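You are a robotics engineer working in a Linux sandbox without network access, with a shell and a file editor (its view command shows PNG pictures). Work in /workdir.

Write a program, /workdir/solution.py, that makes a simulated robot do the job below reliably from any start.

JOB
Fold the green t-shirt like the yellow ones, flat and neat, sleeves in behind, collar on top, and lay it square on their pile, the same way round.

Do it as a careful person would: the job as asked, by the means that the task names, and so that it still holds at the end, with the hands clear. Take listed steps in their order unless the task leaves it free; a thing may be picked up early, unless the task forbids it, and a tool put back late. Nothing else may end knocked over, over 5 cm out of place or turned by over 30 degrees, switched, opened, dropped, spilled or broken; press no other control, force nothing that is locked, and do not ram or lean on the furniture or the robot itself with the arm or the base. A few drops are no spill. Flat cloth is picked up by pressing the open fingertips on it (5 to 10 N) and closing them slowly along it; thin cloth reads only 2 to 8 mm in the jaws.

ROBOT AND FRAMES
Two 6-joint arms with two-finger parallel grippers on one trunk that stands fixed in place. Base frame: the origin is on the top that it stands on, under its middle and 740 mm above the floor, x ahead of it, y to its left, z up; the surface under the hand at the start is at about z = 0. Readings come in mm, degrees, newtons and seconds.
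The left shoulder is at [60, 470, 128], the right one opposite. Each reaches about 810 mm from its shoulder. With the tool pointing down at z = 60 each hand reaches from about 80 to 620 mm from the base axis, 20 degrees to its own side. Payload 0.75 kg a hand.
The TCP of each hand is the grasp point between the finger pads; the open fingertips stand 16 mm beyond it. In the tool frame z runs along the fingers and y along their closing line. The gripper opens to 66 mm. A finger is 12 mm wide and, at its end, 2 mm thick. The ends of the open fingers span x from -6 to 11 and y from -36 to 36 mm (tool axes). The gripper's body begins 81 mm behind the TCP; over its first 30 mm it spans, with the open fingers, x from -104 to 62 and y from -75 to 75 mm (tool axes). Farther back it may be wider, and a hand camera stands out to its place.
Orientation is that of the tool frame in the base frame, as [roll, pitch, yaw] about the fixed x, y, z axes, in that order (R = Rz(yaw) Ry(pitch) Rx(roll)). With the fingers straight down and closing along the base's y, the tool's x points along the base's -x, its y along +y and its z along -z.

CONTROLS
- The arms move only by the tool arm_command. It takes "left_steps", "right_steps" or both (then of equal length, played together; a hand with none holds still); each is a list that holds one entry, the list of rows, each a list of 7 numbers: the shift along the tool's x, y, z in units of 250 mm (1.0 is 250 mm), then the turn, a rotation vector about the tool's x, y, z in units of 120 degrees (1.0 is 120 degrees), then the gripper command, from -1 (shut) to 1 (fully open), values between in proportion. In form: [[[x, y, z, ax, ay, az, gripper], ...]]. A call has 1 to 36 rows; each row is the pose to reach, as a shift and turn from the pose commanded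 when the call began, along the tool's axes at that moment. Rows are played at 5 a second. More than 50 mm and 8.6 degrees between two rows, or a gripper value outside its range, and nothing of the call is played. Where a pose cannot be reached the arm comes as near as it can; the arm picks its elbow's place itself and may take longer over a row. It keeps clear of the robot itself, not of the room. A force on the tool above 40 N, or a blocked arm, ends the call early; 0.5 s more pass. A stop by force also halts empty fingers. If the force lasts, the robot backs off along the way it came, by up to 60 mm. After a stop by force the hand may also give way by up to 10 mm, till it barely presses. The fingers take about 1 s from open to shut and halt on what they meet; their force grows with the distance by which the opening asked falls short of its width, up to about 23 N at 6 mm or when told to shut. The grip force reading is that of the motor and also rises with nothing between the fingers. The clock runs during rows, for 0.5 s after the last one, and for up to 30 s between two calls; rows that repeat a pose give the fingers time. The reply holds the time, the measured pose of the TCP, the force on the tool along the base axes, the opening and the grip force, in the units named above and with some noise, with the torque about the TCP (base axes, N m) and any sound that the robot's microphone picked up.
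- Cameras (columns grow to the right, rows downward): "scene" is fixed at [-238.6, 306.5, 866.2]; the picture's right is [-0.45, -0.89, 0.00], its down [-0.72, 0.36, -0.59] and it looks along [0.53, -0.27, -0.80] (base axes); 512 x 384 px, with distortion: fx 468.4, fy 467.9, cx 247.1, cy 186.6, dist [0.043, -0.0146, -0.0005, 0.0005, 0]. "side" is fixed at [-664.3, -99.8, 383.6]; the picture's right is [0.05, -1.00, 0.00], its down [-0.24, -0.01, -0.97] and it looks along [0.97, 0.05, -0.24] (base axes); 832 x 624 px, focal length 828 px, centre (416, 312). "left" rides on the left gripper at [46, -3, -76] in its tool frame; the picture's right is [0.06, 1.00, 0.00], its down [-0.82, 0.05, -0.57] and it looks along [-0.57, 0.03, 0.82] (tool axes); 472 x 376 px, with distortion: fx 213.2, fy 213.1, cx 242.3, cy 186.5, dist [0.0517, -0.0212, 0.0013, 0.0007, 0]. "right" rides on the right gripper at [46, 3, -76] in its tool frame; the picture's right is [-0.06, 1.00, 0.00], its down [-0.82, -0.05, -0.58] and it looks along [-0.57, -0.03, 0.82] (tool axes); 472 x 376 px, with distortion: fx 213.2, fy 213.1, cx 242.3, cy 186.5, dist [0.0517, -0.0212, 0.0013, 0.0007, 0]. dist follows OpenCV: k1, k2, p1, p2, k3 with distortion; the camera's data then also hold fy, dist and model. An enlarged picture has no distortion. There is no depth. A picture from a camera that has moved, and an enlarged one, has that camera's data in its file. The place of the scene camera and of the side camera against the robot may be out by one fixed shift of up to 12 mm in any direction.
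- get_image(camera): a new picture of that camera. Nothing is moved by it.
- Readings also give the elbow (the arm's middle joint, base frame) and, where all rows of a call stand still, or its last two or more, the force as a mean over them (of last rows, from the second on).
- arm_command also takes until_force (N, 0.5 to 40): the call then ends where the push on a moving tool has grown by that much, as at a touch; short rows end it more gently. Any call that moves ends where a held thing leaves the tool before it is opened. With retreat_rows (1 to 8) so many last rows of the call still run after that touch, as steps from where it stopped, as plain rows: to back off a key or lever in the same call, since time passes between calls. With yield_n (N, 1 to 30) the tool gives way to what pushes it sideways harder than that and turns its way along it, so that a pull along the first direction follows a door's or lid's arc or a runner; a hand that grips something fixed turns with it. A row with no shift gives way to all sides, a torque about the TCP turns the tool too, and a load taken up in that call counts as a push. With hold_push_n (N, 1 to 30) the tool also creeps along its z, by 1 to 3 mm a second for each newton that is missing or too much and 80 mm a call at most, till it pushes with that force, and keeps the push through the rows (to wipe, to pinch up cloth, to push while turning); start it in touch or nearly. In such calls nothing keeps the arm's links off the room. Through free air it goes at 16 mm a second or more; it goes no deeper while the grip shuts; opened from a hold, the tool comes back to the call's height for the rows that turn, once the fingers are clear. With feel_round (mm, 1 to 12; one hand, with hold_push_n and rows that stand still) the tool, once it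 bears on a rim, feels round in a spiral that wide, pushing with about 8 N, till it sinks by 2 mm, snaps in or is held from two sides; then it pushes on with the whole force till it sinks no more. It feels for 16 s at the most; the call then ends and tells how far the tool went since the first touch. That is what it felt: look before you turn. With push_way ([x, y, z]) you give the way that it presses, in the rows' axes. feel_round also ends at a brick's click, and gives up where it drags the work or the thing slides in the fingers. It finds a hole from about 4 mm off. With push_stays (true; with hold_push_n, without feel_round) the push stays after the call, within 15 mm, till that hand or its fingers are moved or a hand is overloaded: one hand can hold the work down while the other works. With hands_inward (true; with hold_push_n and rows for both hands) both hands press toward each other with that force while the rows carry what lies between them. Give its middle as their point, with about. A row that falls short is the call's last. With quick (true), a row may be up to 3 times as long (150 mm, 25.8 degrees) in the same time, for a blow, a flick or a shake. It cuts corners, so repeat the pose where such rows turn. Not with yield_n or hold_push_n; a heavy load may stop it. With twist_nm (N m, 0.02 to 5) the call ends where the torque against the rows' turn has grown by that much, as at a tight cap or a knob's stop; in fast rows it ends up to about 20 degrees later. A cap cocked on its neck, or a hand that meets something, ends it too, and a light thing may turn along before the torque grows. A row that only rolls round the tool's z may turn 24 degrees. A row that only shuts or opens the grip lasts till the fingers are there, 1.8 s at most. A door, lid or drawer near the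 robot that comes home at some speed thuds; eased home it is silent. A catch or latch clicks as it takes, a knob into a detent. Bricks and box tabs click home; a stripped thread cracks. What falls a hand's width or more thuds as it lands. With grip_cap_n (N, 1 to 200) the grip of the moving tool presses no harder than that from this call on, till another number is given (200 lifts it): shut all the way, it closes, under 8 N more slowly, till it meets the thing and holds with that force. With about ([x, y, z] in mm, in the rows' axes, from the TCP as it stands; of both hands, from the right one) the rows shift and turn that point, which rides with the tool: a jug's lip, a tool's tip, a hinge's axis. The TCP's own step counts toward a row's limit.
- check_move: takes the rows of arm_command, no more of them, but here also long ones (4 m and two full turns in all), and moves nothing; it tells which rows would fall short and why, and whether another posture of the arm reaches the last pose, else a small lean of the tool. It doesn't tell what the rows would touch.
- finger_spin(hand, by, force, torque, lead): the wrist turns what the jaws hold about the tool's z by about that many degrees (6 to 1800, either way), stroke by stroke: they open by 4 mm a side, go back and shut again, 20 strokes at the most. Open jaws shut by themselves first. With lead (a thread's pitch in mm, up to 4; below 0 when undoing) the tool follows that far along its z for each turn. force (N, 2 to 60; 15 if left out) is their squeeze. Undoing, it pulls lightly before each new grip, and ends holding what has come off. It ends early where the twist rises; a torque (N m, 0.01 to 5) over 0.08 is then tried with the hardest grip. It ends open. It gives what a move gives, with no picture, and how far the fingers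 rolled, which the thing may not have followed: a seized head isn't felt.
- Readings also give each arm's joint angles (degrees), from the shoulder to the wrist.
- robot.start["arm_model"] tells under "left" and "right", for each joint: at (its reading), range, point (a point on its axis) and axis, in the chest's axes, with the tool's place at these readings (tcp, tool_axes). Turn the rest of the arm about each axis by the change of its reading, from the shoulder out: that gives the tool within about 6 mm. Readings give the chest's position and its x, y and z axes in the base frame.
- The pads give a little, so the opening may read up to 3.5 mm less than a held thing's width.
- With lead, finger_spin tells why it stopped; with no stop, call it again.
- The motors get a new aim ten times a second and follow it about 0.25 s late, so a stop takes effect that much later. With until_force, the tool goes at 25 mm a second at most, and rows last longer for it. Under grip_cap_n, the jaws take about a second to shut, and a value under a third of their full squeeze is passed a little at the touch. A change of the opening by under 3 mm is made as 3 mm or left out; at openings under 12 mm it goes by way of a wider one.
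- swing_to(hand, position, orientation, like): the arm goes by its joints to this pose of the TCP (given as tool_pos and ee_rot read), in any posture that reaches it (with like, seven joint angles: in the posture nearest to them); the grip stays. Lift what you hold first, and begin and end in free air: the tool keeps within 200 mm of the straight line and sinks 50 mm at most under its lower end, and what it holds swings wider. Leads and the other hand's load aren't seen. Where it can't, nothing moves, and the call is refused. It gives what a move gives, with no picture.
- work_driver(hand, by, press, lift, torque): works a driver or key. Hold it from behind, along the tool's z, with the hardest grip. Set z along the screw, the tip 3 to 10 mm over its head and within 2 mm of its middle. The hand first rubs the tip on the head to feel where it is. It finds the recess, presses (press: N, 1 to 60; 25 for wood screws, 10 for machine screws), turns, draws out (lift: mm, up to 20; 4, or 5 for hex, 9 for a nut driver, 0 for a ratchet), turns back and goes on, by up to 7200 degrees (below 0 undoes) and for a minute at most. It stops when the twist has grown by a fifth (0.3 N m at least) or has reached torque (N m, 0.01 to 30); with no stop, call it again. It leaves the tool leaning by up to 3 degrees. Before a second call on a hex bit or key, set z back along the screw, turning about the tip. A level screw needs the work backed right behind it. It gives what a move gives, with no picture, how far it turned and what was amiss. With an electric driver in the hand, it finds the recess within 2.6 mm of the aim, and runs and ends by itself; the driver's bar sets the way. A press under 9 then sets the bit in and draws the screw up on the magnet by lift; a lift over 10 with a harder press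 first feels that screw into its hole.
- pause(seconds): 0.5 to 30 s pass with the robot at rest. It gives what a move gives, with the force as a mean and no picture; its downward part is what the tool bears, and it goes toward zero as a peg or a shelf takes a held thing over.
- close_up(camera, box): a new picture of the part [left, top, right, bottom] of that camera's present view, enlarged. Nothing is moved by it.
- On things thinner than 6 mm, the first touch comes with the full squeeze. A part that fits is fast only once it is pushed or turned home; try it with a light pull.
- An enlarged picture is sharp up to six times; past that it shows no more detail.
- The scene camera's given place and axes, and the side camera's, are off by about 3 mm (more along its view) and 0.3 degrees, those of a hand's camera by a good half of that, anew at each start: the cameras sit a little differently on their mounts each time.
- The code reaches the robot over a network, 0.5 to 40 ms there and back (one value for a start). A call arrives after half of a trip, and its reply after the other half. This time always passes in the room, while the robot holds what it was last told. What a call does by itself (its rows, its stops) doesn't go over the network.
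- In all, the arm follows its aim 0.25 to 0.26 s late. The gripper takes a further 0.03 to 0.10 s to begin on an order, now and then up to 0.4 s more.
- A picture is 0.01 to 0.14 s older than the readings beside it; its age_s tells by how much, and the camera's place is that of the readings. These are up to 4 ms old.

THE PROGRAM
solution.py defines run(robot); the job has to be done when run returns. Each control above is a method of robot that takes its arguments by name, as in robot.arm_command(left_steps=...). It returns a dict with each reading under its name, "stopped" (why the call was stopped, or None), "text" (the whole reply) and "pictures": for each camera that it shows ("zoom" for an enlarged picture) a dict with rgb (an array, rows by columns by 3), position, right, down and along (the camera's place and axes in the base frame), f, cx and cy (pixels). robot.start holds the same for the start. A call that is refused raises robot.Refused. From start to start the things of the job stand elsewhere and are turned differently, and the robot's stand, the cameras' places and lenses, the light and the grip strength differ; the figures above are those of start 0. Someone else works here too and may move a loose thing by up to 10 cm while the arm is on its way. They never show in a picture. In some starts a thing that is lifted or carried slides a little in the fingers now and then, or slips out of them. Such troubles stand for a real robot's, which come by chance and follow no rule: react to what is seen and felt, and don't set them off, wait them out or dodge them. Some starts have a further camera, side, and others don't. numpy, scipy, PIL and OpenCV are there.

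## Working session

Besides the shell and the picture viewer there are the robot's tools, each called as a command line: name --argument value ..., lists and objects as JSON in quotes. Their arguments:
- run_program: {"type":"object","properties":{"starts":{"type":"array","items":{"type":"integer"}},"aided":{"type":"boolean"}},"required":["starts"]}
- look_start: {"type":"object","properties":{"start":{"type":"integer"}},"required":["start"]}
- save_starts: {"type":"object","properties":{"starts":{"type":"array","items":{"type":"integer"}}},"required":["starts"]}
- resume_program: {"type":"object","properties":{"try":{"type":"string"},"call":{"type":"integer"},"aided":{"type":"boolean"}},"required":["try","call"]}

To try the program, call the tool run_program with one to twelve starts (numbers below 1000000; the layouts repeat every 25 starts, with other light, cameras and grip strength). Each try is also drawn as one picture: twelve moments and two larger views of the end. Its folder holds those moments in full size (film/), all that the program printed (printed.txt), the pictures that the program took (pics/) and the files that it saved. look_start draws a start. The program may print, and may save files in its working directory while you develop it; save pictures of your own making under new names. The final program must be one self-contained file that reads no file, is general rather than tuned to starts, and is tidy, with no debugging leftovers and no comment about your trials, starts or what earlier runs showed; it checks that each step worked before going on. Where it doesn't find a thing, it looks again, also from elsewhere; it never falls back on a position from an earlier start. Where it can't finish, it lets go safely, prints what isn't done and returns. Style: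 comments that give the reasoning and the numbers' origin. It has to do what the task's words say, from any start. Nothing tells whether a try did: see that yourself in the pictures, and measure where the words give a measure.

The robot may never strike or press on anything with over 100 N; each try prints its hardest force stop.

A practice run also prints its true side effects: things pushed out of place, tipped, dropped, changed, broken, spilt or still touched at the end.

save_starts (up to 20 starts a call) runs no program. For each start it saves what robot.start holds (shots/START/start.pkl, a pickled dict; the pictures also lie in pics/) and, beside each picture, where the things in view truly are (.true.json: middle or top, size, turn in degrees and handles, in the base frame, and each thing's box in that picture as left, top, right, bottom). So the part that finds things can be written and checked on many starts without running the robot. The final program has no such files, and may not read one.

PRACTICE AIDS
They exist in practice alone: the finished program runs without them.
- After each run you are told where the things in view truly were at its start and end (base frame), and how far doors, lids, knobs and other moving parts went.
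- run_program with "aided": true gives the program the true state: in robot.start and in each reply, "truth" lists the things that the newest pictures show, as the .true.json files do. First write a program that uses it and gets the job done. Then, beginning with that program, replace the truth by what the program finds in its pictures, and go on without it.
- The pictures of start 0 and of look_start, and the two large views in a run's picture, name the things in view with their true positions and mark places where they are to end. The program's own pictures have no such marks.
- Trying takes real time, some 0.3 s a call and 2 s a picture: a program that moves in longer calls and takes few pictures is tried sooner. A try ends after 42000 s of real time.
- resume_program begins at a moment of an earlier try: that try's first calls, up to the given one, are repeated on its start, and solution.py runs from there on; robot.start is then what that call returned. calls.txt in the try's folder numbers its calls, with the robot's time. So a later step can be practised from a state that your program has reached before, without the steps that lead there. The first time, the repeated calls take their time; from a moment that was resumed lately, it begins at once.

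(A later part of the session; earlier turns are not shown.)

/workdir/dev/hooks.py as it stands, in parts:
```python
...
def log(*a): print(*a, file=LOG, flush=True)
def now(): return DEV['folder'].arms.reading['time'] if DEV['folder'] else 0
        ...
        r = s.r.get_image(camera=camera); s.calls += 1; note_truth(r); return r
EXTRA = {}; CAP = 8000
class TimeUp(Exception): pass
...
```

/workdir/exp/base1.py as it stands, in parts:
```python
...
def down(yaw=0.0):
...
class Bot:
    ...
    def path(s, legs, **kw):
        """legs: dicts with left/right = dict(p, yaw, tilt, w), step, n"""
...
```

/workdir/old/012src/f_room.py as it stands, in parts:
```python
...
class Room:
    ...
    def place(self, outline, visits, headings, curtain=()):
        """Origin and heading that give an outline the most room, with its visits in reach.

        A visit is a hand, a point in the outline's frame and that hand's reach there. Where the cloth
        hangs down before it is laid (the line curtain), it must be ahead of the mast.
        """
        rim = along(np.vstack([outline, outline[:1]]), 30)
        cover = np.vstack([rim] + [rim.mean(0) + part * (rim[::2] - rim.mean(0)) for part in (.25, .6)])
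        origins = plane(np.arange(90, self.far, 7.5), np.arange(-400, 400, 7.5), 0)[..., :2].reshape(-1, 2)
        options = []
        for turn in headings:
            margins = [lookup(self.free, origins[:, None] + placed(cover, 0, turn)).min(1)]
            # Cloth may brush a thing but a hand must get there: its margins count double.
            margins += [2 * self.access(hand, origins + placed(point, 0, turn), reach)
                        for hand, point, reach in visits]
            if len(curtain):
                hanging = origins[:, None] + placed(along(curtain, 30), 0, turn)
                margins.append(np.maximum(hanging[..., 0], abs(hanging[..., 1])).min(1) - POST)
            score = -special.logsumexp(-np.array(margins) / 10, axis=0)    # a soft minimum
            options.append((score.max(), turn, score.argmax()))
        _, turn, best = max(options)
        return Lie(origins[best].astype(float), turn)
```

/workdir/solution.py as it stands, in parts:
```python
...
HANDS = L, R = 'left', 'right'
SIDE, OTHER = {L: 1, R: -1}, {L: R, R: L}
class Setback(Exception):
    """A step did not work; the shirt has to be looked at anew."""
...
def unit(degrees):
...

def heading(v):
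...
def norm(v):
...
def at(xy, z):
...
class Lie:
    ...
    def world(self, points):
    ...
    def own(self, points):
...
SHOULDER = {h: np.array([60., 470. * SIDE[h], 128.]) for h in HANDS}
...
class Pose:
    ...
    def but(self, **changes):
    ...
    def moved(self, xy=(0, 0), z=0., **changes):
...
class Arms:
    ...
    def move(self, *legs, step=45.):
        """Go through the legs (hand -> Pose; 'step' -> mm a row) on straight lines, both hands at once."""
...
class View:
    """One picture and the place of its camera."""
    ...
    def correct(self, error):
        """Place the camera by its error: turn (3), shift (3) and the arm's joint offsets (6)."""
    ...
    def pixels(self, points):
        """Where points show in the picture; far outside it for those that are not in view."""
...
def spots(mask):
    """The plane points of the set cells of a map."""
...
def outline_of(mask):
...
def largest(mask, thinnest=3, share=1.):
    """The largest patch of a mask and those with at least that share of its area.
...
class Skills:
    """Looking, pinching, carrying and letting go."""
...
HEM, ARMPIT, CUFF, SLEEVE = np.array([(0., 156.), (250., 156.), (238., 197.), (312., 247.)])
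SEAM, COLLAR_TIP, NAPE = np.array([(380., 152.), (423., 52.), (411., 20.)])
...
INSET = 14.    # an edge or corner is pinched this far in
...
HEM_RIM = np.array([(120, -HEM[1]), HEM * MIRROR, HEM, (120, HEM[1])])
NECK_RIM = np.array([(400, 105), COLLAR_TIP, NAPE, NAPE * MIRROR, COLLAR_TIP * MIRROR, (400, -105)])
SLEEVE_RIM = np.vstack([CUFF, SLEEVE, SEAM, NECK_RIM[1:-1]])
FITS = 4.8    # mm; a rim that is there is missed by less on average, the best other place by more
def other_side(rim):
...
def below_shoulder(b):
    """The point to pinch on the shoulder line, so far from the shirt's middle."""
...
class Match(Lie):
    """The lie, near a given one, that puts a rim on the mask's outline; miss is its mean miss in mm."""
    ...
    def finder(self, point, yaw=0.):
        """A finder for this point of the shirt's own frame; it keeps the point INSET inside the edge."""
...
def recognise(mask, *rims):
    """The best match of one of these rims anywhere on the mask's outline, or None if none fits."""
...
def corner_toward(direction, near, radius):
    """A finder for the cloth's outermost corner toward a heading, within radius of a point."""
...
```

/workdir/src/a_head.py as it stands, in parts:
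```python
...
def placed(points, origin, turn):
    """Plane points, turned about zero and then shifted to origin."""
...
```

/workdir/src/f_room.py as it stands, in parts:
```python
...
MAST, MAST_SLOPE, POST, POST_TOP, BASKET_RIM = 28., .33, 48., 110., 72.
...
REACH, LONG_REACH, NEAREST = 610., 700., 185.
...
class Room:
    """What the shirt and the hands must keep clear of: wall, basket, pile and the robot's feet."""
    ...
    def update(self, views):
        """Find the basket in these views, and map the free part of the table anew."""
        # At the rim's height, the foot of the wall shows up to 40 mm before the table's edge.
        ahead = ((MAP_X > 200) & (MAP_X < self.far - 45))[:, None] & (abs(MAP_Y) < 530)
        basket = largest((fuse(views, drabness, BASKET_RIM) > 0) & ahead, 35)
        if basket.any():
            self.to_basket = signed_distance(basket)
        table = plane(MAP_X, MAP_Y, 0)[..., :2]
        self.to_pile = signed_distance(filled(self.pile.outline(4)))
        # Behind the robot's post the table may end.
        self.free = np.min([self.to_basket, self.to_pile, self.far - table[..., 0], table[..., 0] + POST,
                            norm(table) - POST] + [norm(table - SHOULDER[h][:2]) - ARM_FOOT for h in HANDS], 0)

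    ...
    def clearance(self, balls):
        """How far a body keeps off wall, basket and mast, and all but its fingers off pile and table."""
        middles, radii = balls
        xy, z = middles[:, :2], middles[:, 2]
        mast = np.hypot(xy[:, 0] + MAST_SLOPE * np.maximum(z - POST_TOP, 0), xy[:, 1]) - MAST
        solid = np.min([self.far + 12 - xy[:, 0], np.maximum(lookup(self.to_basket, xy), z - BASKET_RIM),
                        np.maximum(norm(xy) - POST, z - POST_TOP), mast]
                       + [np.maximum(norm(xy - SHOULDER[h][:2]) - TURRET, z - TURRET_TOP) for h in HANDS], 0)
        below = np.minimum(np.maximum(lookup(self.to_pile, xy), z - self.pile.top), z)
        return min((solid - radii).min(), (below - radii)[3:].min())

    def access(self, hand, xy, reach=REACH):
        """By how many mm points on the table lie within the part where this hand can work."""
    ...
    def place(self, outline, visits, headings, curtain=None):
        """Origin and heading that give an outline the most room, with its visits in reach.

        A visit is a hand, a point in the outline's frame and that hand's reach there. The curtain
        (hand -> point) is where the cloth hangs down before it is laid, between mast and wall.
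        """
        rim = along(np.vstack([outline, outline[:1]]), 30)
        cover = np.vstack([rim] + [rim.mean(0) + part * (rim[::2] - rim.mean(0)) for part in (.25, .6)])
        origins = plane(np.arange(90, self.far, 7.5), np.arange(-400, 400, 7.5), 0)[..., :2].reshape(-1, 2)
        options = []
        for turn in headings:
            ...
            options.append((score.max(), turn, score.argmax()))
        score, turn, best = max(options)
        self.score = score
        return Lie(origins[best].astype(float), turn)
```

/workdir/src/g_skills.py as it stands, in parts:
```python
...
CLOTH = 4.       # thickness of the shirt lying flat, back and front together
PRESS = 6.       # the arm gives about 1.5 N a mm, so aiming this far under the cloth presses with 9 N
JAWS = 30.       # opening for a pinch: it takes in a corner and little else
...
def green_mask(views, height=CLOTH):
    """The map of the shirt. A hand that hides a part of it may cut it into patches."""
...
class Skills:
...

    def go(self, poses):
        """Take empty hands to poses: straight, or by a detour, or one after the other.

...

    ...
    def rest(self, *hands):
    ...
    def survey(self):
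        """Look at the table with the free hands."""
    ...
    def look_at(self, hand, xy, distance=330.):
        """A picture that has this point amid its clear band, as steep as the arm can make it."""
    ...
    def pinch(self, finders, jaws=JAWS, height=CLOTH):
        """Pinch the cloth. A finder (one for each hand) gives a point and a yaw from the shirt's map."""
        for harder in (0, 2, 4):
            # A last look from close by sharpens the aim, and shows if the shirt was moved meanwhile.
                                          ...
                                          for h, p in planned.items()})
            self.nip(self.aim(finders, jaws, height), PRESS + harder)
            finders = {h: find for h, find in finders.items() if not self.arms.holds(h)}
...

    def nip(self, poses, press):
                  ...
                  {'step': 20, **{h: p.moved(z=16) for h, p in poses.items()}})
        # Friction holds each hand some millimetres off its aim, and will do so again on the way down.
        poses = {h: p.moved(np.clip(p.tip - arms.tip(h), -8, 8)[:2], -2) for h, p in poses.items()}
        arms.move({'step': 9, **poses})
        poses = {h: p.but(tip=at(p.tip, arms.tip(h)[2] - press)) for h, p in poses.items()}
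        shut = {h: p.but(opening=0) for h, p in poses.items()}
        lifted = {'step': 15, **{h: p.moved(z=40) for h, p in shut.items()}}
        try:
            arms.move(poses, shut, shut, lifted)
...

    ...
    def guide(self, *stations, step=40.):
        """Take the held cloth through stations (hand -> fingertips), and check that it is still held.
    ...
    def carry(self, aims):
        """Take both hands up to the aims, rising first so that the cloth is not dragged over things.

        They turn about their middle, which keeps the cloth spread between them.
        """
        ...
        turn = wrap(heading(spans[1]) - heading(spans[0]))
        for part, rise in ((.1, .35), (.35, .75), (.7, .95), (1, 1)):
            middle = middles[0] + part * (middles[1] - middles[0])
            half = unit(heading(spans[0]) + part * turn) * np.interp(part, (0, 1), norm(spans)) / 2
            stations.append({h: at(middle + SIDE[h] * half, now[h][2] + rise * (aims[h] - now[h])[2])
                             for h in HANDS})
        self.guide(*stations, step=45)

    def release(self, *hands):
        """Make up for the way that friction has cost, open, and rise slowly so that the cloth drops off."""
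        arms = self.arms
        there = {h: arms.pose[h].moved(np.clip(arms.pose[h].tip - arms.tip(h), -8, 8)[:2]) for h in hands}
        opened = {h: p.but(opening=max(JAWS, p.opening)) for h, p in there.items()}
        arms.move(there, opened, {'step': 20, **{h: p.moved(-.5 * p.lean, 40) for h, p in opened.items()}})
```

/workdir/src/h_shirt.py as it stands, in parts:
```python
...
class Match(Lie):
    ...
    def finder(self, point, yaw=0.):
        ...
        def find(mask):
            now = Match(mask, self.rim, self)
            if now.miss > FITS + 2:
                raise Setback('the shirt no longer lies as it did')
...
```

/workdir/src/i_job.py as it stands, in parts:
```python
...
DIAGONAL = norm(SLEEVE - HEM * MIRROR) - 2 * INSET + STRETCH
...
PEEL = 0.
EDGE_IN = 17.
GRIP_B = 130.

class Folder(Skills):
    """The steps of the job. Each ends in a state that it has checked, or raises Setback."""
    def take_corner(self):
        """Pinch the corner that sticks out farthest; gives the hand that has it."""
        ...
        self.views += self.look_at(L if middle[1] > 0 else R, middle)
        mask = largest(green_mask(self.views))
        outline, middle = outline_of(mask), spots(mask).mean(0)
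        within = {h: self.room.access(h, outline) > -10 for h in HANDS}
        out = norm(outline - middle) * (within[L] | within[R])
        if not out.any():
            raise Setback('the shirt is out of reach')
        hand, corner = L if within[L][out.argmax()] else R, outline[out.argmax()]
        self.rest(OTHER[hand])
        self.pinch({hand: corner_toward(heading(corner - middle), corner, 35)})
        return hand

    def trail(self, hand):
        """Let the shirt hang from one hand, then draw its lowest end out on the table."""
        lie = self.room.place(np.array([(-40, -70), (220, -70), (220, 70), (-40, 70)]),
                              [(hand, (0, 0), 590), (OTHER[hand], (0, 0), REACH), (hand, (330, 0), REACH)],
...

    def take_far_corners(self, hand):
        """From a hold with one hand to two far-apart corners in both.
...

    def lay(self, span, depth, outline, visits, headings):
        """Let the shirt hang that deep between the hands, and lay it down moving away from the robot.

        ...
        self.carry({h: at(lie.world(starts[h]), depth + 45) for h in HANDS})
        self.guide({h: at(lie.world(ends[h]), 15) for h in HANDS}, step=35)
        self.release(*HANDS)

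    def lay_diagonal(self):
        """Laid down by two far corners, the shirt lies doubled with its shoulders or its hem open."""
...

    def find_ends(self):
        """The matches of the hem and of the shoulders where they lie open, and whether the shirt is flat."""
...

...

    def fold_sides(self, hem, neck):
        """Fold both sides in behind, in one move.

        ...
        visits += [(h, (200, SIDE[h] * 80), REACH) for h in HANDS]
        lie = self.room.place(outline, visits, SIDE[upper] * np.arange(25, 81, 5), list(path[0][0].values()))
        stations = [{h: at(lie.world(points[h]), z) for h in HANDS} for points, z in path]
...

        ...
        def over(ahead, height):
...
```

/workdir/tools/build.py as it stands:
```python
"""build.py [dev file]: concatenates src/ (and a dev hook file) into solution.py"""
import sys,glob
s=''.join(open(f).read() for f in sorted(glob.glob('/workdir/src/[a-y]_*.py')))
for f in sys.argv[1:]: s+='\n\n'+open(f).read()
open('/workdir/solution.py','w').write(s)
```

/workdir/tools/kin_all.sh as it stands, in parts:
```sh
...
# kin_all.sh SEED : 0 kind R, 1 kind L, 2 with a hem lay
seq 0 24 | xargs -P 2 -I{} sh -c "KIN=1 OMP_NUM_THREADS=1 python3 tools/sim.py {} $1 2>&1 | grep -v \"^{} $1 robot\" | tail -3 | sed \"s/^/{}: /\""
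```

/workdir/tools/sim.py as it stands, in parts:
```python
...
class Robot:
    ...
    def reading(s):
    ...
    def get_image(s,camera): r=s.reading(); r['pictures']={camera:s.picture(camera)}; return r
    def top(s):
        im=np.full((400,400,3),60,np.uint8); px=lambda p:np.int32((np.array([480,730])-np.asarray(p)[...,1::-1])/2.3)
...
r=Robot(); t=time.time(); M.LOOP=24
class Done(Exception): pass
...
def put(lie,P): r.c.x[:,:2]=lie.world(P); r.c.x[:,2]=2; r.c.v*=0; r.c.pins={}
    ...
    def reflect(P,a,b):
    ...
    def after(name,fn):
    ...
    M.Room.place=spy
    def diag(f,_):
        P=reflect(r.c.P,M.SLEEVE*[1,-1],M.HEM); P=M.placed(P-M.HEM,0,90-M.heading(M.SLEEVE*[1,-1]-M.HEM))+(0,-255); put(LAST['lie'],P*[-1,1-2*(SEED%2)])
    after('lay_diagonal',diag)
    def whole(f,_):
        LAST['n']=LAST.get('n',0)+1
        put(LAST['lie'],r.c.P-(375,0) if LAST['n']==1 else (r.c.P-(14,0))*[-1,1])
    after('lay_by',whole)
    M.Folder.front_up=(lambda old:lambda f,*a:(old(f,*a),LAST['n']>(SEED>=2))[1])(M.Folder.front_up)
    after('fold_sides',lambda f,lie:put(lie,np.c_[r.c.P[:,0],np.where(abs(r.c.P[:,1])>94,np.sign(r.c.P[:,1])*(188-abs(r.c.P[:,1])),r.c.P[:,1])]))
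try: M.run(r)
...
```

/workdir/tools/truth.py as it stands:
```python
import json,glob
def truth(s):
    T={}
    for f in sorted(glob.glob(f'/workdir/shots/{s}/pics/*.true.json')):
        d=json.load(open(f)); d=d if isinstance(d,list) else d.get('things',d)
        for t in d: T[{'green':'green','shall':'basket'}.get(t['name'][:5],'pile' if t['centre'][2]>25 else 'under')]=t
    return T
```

View /workdir/view/places.png

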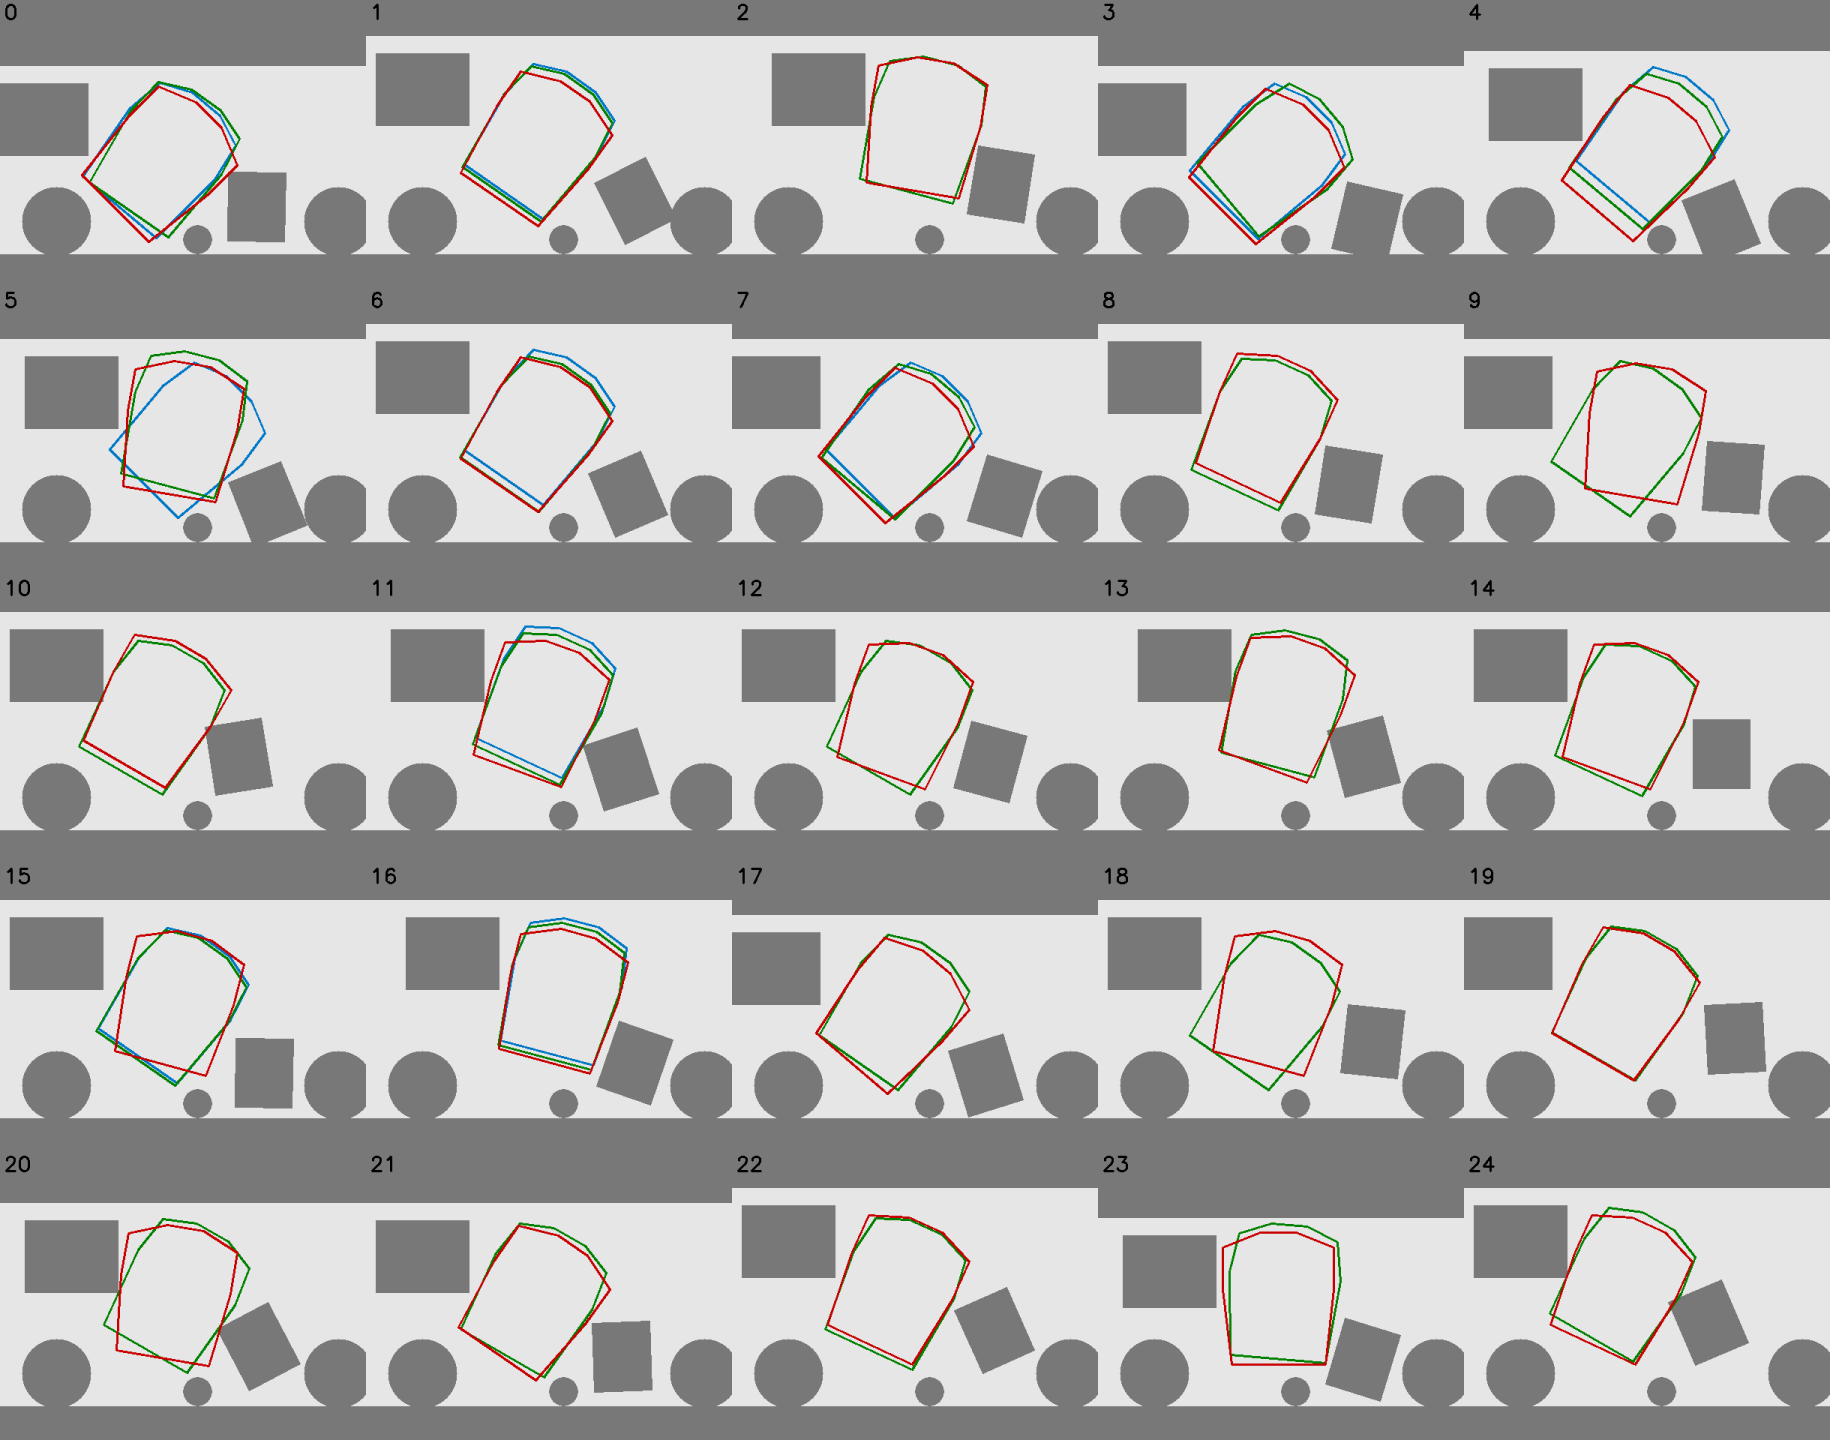

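```bash
cd /workdir; python3 - <<'E'
p='src/f_room.py'; s=open(p).read()
s=s.replace('''        score, turn, best = max(options)
        self.score = score
''','''        _, turn, best = max(options)
''')
s=s.replace('''        # Behind the robot's post the table may end.
        self.free = np.min([self.to_basket, self.to_pile, self.far - table[..., 0], table[..., 0] + POST,
''','''        # Cloth rides up on the pile, but the basket turns it over. Behind the post the table may end.
        self.free = np.min([self.to_basket - 15, self.to_pile + 5, self.far - table[..., 0], table[..., 0] + POST,
''')
s=s.replace('''        """How far a body keeps off wall, basket and mast, and all but its fingers off pile and table."""''','''        """How far a body keeps off wall, basket and robot, and all but its fingers off pile and table."""''')
open(p,'w').write(s)

p='src/g_skills.py'; s=open(p).read()
s=s.replace('''PRESS = 6.       # the arm gives about 1.5 N a mm, so aiming this far under the cloth presses with 9 N''','''PRESS = 5.       # at 400 mm from its shoulder an arm gives 1.5 N a mm, so this presses with about 8 N''')
s=s.replace('''        for harder in (0, 2, 4):''','''        for harder in (1, 1.5, 2):''').replace('PRESS + harder','PRESS * harder')
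old=s[s.index("        # Friction holds each hand some millimetres off its aim"):s.index("        shut = {h: p.but(opening=0)")]
s=s.replace(old,'''        # Friction holds each hand some millimetres off its aim, and will do so again on the way down.
        lags = {h: np.clip(arms.tip(h) - p.moved(z=16).tip, (-8, -8, -2), (8, 8, 14)) for h, p in poses.items()}
        poses = {h: p.but(tip=p.tip - lags[h]) for h, p in poses.items()}
        arms.move({'step': 9, **poses})
        give = {h: norm((p.tip - SHOULDER[h])[:2]) / 400 for h, p in poses.items()}    # a longer arm is softer
        poses = {h: p.but(tip=at(p.tip, arms.tip(h)[2] - lags[h][2] - press * give[h])) for h, p in poses.items()}
''')
old=s[s.index("        for part, rise in ((.1, .35)"):s.index("        self.guide(*stations, step=45)")]
s=s.replace(old,'''        for part, rise in ((.1, .35), (.35, .75), (.7, .95), (1, 1)):
            middle = middles[0] + part * (middles[1] - middles[0])
            z = {h: now[h][2] + rise * (aims[h] - now[h])[2] for h in HANDS}
            half = unit(heading(spans[0]) + part * turn) * np.sqrt(norm(spans[1]) ** 2 - (z[L] - z[R]) ** 2) / 2
            stations.append({h: at(middle + SIDE[h] * half, z[h]) for h in HANDS})
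''')
s=s.replace("They turn about their middle, which keeps the cloth spread between them.","They turn about their middle, and keep the cloth as taut all the way as it is to be there.")
old=s[s.index("        there = {h: arms.pose[h].moved(np.clip"):s.index("        opened = {h: p.but(opening=max(JAWS")]
s=s.replace(old,'''        lags = {h: np.clip(arms.pose[h].tip - arms.tip(h), -8, 8)[:2] for h in hands}
        if len(hands) == 2:    # what the taut cloth holds them back by is no lag
            across = unit(heading(arms.pose[L].tip - arms.pose[R].tip))
            lags = {h: lags[h] - across * (across @ (lags[h] - lags[OTHER[h]])) / 2 for h in hands}
        there = {h: arms.pose[h].moved(lags[h]) for h in hands}
''')
s=s.replace('''    def go(self, poses):''','''    def enlarged(self, view, points):
        """An enlarged picture of these points, by a camera that still is where it took that view."""
        uv = view.pixels(points)
        box = np.r_[uv.min(0), uv.max(0)]
        if (box < 0).any() or (box[2:] > view.rgb.shape[1::-1]).any():
            return []
        picture = self.robot.close_up(camera=view.camera, box=[int(edge) for edge in box])['pictures']['zoom']
        zoom = View(view.camera, picture, self.arms.reading)
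        zoom.correct(self.errors[view.camera])
        return [zoom]

    def go(self, poses):''')
open(p,'w').write(s)

p='src/i_job.py'; s=open(p).read()
old=s[s.index("        mask = largest(green_mask(self.views))\n        outline, middle"):s.index("    def trail(self, hand):")]
s=s.replace(old,'''        mask = largest(green_mask(self.views))
        outline, middle = outline_of(mask), spots(mask).mean(0)
        within = {h: self.room.access(h, outline) > -15 for h in HANDS}
        out = norm(outline - middle) * (within[L] | within[R])
        while out.any():
            hand, corner = L if within[L][out.argmax()] else R, outline[out.argmax()]
            with contextlib.suppress(Blocked):
                self.rest(OTHER[hand])
                self.pinch({hand: corner_toward(heading(corner - middle), corner, 35)})
                return hand
            out[norm(outline - corner) < 50] = 0
        raise Setback('the shirt is out of reach')

''')
old=s[s.index("    def lay(self, span, depth"):s.index("    def find_ends(self):")]
s=s.replace(old,'''    def lay(self, span, start, end, depth, outline, visits, headings):
        """Let the shirt hang that deep between the hands, and lay it down as they go from start to end.

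        These count along the frame of outline (its left half) and visits; see Room.place.
        """
        starts, ends = ({h: np.array([a, SIDE[h] * span / 2]) for h in HANDS} for a in (start, end))
        visits = visits + [(h, ends[h], LONG_REACH) for h in HANDS]
        lie = self.room.place(np.vstack([outline, other_side(np.array(outline))]), visits, headings, starts)
        self.carry({h: at(lie.world(starts[h]), depth + 45) for h in HANDS})
        self.guide({h: at(lie.world(ends[h]), 15) for h in HANDS}, step=35)
        self.release(*HANDS)

    def lay_diagonal(self):
        """Laid down by two far corners, the shirt lies doubled with its shoulders or its hem open."""
        self.lay(DIAGONAL, -340 - DRAG, 0, 340, [(10, 250), (-230, 170), (-330, 130)],
                 [(h, (-250, -15 * SIDE[h]), REACH) for h in HANDS] + [(L, (-150, 230), REACH), (L, (-290, 142), REACH)], range(-30, 31, 5))

    def lay_by_sleeves(self, neck):
        left = 1 if unit(neck.turn)[0] > 0 else -1
        free = np.sign(neck.rim[:, 1].mean())
        finders = {}
        for h in HANDS:
            side = SIDE[h] * left
            tip = neck.world(SLEEVE * (1, side))
            finders[h] = (neck.finder((SLEEVE - (4, INSET + 3)) * (1, side), 90) if side == free
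                          else corner_toward(heading(tip - neck.world(HEM * (1, -side))), tip, 110))
        self.pinch(finders)
        self.lay_diagonal()

    def lay_by(self, end, point, yaw):
        """Take an end of the shirt by a point and its mirror image, and lay it down with the collar away."""
        left = 1 if unit(end.turn)[0] > 0 else -1    # the side of the shirt that lies to the robot's left
        sides = {h: SIDE[h] * left for h in HANDS}
        self.pinch({h: end.finder(point * (1, sides[h]), yaw * sides[h]) for h in HANDS})
        span = np.clip(norm(self.arms.pose[L].tip - self.arms.pose[R].tip), 2 * point[1] - 10, 2 * point[1] + 15)
        depth = max(point[0], COLLAR_TIP[0] - point[0]) + 7
        start = point[0] + (-depth - DRAG if point[0] > 200 else depth + DRAG_T)
        # The free part of the table runs aslant, from beside the post to beyond the pile.
        self.lay(span + TAUT, start, point[0], depth, [(435, 60), (385, 170), (250, 190), (-20, 160)],
                 [(R, (385, -98), REACH), (L, (INSET, -93), REACH), (L, below_shoulder(GRIP_B), REACH + 60)]
                 + [(h, (INSET, SIDE[h] * 142), REACH + 50) for h in HANDS], range(-50, -4, 5))

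''')
old=s[s.index("    def find_ends(self):"):s.index("    def fold_sides(self")]
s=s.replace(old,'''    def find_ends(self, laid):
        """The matches of the hem and of the shoulders where they lie open, and whether the shirt is flat."""
        self.survey()
        mask = green_mask(self.views)
        hem = recognise(mask, HEM_RIM)
        neck = recognise(mask, SLEEVE_RIM, other_side(SLEEVE_RIM))
        if laid:
            near, far = Match(mask, HEM_RIM, laid), Match(mask, NECK_RIM, laid)
            hem = near if near.miss < 9 else hem
            neck = far if far.miss < FITS else neck
            if hem is near and neck is far and -45 < hem.own(neck.world(NAPE))[0] - NAPE[0] < 15:
                return hem, neck, abs(hem.own(neck.world(NAPE))[1] - NAPE[1]) < 40
        return hem, neck, False

    def front_up(self, neck):
        """Whether the neckline shows, seen from close by."""
        patch = np.array([at(neck.world((a, b)), CLOTH) for a in (320, 435) for b in (-85, 85)])
        self.zooms = [zoom for view in self.views[-2:] for zoom in self.enlarged(view, patch)]
        hand = max(HANDS, key=lambda h: self.room.access(h, patch.mean(0)[None, :2])[0])
        for view in self.look_at(hand, patch.mean(0), 300):
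            self.zooms += self.enlarged(view, patch)
        self.views += self.zooms
        self.rest(hand)
        return True

    def spread(self):
        """Lay the shirt down by one end after the other, till it lies flat on its back."""
        done, laid = [], None
        for _ in range(9):
            hem, neck, flat = self.find_ends(laid)
            front = neck and self.front_up(neck)
            if flat and front and not (done[-1] == 'hem' and AGAIN):
                return hem, neck
            if neck and not laid and SLEEVES and 'sleeves' not in done:
                self.lay_by_sleeves(neck)
                done.append('sleeves')
            elif neck and not (laid and not front) and done[-2:] != ['shoulders'] * 2 and not (laid and hem and done[-1] == 'shoulders' and HEM_FIRST):
                laid = self.lay_by(neck, below_shoulder(GRIP_B), 0)
                done.append('shoulders')
            elif hem and not (laid and neck and not front) and done[-1:] != ['hem']:
                laid = self.lay_by(hem, HEM + (INSET, -INSET), -45)
                done.append('hem')
            else:
                self.take_far_corners(self.take_corner())
                self.lay_diagonal()
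                done, laid = [], None
        raise Setback('the shirt would not lie flat on its back')

''')
s=s.replace('''        self.guide({h: at(lie.world(ends[h]), 15) for h in HANDS}, step=35)
        self.release(*HANDS)
''','''        self.guide({h: at(lie.world(ends[h]), 15) for h in HANDS}, step=35)
        self.release(*HANDS)
        return lie
''').replace('''        self.lay(span + TAUT, start,''','''        return self.lay(span + TAUT, start,''')
s=s.replace('list(path[0][0].values()))','path[0][0])')
s=s.replace('GRIP_B = 130.','GRIP_B = 142.\nTAUT = 22.\nDRAG = 65.\nDRAG_T = 30.\nSLEEVES = False\nAGAIN = False\nHEM_FIRST = False')
open(p,'w').write(s)

p='dev/hooks.py'; s=open(p).read()
s=s.replace('''EXTRA = {}; CAP''','''    def close_up(s, **k):
        s.calls += 1; return s.r.close_up(**k)
EXTRA = {}; CAP''')
open(p,'w').write(s)
E
cat > dev/var4.py <<'E'
# ---- aided stand-ins and variants
_seen_front = Folder.front_up
def _front_up(self, neck):
    _seen_front(self, neck); c = neck.own(np.array(DEV['truth']['own_corners'])[:, :2])
    up = c[3, 1] > c[2, 1]; log('FRONT UP', up); return up
Folder.front_up = _front_up
CAP = 6300
STARTS = [405, 406, 407, 408, 409, 411, 412, 415, 416, 418, 420, 421]
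def variant():
    global CLOSING, PEEL, EDGE_IN, TAUT, SLEEVES, AGAIN, HEM_FIRST
    k = STARTS.index(START) if START in STARTS else int(os.environ.get('K', 0))
    CLOSING = (90., 90., 0.)[k % 3]; PEEL = (0., 110.)[k % 2]; EDGE_IN = (17., 17., 30., 30.)[k % 4]
    TAUT = (15., 25., 35., 25.)[k % 4]; SLEEVES = k in (1, 4, 7, 10); AGAIN = k in (4, 10, 2, 5); HEM_FIRST = k % 2 == 0
    log('VARIANT', CLOSING, PEEL, EDGE_IN, 'taut', TAUT, 'sleeves', SLEEVES, 'again', AGAIN, 'hem first', HEM_FIRST)
E
python3 tools/build.py dev/hooks.py dev/var4.py; python3 -m pyflakes solution.py 2>/dev/null; python3 -c "import ast;ast.parse(open('solution.py').read())"; grep -n "Setback\|Blocked" src/g_skills.py | head -20
```

```text
27:        raise Setback('the green shirt is not in view')
76:            with contextlib.suppress(Blocked):
78:        raise Blocked('a hand finds no free way')
93:            raise Setback('the cameras do not agree with each other')
122:                with contextlib.suppress(Blocked):
144:            raise Blocked(f'the {hand} hand cannot reach {np.round(tip)}')
170:        raise Setback('the cloth could not be pinched')
187:        except Setback as stop:
203:            raise Blocked(f'the {hand} hand cannot reach {pose.tip.round()}')
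246:                raise Setback(f'the {hand} hand has lost the cloth')
```

```bash
cd /workdir; python3 - <<'E'
p='src/i_job.py'; s=open(p).read()
old=s[s.index("        free = np.sign(neck.rim"):s.index("        self.lay_diagonal()\n\n    def lay_by(")]
s=s.replace(old,'''        sides = {h: SIDE[h] * left for h in HANDS}
        self.pinch({h: corner_toward(neck.turn + 75 * sides[h], neck.world(SLEEVE * (1, sides[h])), 110) for h in HANDS})
''')
open(p,'w').write(s)
p='src/h_shirt.py'; s=open(p).read()
s=s.replace("if now.miss > FITS + 2:","if now.miss > max(self.miss, FITS) + 2:")
open(p,'w').write(s)
p='dev/var4.py'; s=open(p).read()
s=s.replace("_seen_front(self, neck); c =","_seen_front(self, neck); self.views = [v for v in self.views if v not in self.zooms]; c =")
open(p,'w').write(s)
p='tools/sim.py'; s=open(p).read()
s=s.replace("    def top(s):","    def close_up(s,camera,box): r=s.reading(); r['pictures']={'zoom':s.picture(camera)}; return r\n    def top(s):")
old=s[s.index("    def diag(f,_):"):s.index("    after('fold_sides'")]
s=s.replace(old,'''    def diag(f,_):
        LAST['d']=LAST.get('d',0)+1
        if LAST['d']==2: return put(LAST['lie'],np.c_[-abs(r.c.P[:,0]-305),r.c.P[:,1]])
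        P=reflect(r.c.P,M.SLEEVE*[1,-1],M.HEM); P=M.placed(P-M.HEM,0,90-M.heading(M.SLEEVE*[1,-1]-M.HEM))+(0,-255); put(LAST['lie'],P*[-1,1-2*(SEED%2)])
    after('lay_diagonal',diag)
    after('lay_by',lambda f,lie:put(lie,r.c.P))
''')
open(p,'w').write(s)
E
python3 tools/build.py dev/hooks.py dev/var4.py; time (K=4 KIN=1 python3 tools/sim.py 10 1); grep -E "^ *(>|<) (find_ends|lay|fold|stack|front)|SETB|FRONT" /tmp/sim/1_start10/log.txt | cut -c1-170
```

```text
10 1 robot s 212 real 48 extent on pile [ -12. -131.] [346. 308.] neck [291. -79.] hems [[90.0, 279.0], [35.0, 246.0]]
  > find_ends (None) t=19 real=13
  < find_ends (None,None,False)
  > lay_diagonal () t=48 real=18
    > lay (493.7,-405.0,0,340,((10,250),(-230,170),(-330,130)),((left,(-250,-15),610.0),(right,(-250,15),610.0),(left,(-150,230),610.0),(left,(-290,142),610.0)),range(-30
    < lay Lie([630.  20.],0.0,m0.0)
  > find_ends (None) t=57 real=20
  < find_ends (None,Lie([725. 151.],-142.6,m0.8),False)
  > front_up (Lie([725. 151.],-142.6,m0.8)) t=62 real=21
  < front_up True
FRONT UP False
  > lay_by_sleeves (Lie([725. 151.],-142.6,m0.8)) t=66 real=22
    > lay_diagonal () t=76 real=24
      > lay (493.7,-405.0,0,340,((10,250),(-230,170),(-330,130)),((left,(-250,-15),610.0),(right,(-250,15),610.0),(left,(-150,230),610.0),(left,(-290,142),610.0)),range(-
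      < lay Lie([630.  20.],0.0,m0.0)
  > find_ends (None) t=85 real=26
  < find_ends (Lie([324.  20.],-0.0,m0.8),None,False)
  > lay_by (Lie([324.  20.],-0.0,m0.8),[ 14. 142.],-45) t=92 real=28
    > lay (300.0,460.0,14.0,416.0,((435,60),(385,170),(250,190),(-20,160)),((right,(385,-98),610.0),(left,(14.0,-93),610.0),(left,[369. 142.],670.0),(left,(14.0,142),660.
    < lay Lie([142. 200.],-20.0,m0.0)
  < lay_by Lie([142. 200.],-20.0,m0.0)
  > find_ends (Lie([142. 200.],-20.0,m0.0)) t=109 real=32
  < find_ends (Lie([141. 201.],-20.5,m0.8),Lie([142. 198.],-19.9,m0.6),True)
  > front_up (Lie([142. 198.],-19.9,m0.6)) t=114 real=33
  < front_up True
FRONT UP True
  > lay_by (Lie([142. 198.],-19.9,m0.6),[369. 142.],0) t=119 real=34
    > lay (299.7,-72.0,369.3,376.3,((435,60),(385,170),(250,190),(-20,160)),((right,(385,-98),610.0),(left,(14.0,-93),610.0),(left,[369. 142.],670.0),(left,(14.0,142),660
    < lay Lie([218. 200.],-30.0,m0.0)
  < lay_by Lie([218. 200.],-30.0,m0.0)
  > find_ends (Lie([218. 200.],-30.0,m0.0)) t=138 real=37
  < find_ends (Lie([217. 201.],-30.3,m0.9),Lie([216. 195.],-29.5,m0.6),True)
  > front_up (Lie([216. 195.],-29.5,m0.6)) t=144 real=39
  < front_up True
FRONT UP True
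> fold_sides (Lie([217. 201.],-30.3,m0.9),Lie([216. 195.],-29.5,m0.6)) t=148 real=39
< fold_sides Lie([218. 132.],-50.0,m0.0)
> stack (Lie([220. 133.],-50.9,m0.0)) t=175 real=44
real	0m50.079s
user	1m0.384s
sys	0m1.381s
```

```bash
cd /workdir; time (seq 0 24 | xargs -P 2 -I{} sh -c "K=\$(( {} % 2 * 4 )) KIN=1 OMP_NUM_THREADS=1 python3 tools/sim.py {} \$(( {} / 2 % 2 )) 2>&1 | grep -v \"^{} . robot\" | tail -3 | sed \"s/^/{}: /\"")
```

```text
Still running in the background as job /tmp/bash_jobs.1000/8b1c09543ac1 (pid 9310).
```

```bash
cd /workdir; cat /tmp/bash_jobs.1000/8b1c09543ac1/stdout; for i in $(seq 0 24); do d=/tmp/sim/$(( i / 2 % 2 ))_start$i; echo $i $(grep -E "^ *> (lay_by|fold_sides|stack|inspect)|SETB" $d/log.txt | sed -E 's/^ *> ([a-z_]*).*/\1/'); done
```

```text
0 lay_by fold_sides stack inspect
1 lay_by_sleeves lay_by lay_by fold_sides stack inspect
2 lay_by fold_sides stack inspect
3 lay_by_sleeves lay_by lay_by fold_sides stack inspect
4 lay_by fold_sides stack inspect
5 lay_by_sleeves lay_by lay_by fold_sides stack inspect
6 lay_by fold_sides stack inspect
7 lay_by_sleeves lay_by lay_by fold_sides stack inspect
8 lay_by fold_sides stack inspect
9 lay_by_sleeves lay_by lay_by fold_sides stack inspect
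10 lay_by fold_sides stack inspect
11 lay_by_sleeves lay_by lay_by fold_sides stack inspect
12 lay_by fold_sides stack inspect
13 lay_by_sleeves lay_by lay_by fold_sides stack inspect
14 lay_by fold_sides stack inspect
15 lay_by_sleeves lay_by lay_by fold_sides stack inspect
16 lay_by fold_sides stack inspect
17 lay_by_sleeves lay_by lay_by fold_sides stack inspect
18 lay_by fold_sides stack inspect
19 lay_by_sleeves lay_by lay_by fold_sides stack inspect
20 lay_by fold_sides stack inspect
21 lay_by_sleeves lay_by lay_by fold_sides stack inspect
22 lay_by fold_sides stack inspect
23 lay_by_sleeves lay_by lay_by fold_sides stack inspect
24 lay_by fold_sides stack inspect
```

```bash
cd /workdir; cat >> dev/var4.py <<'E'
_enlarged = Skills.enlarged
def _safe_enlarged(self, *a):
    try: return _enlarged(self, *a)
    except TimeUp: raise
    except Exception as e: log('ZOOM FAILED', repr(e)); return []
Skills.enlarged = _safe_enlarged
E
python3 tools/build.py dev/hooks.py dev/var4.py; K=0 KIN=1 python3 tools/sim.py 5 0; mkdir -p old/014; cp -r src dev solution.py old/014/
```

```text
5 0 robot s 159 real 38 extent on pile [102.   6.] [392. 452.] neck [331.  40.] hems [[215.0, 435.0], [154.0, 415.0]]
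```

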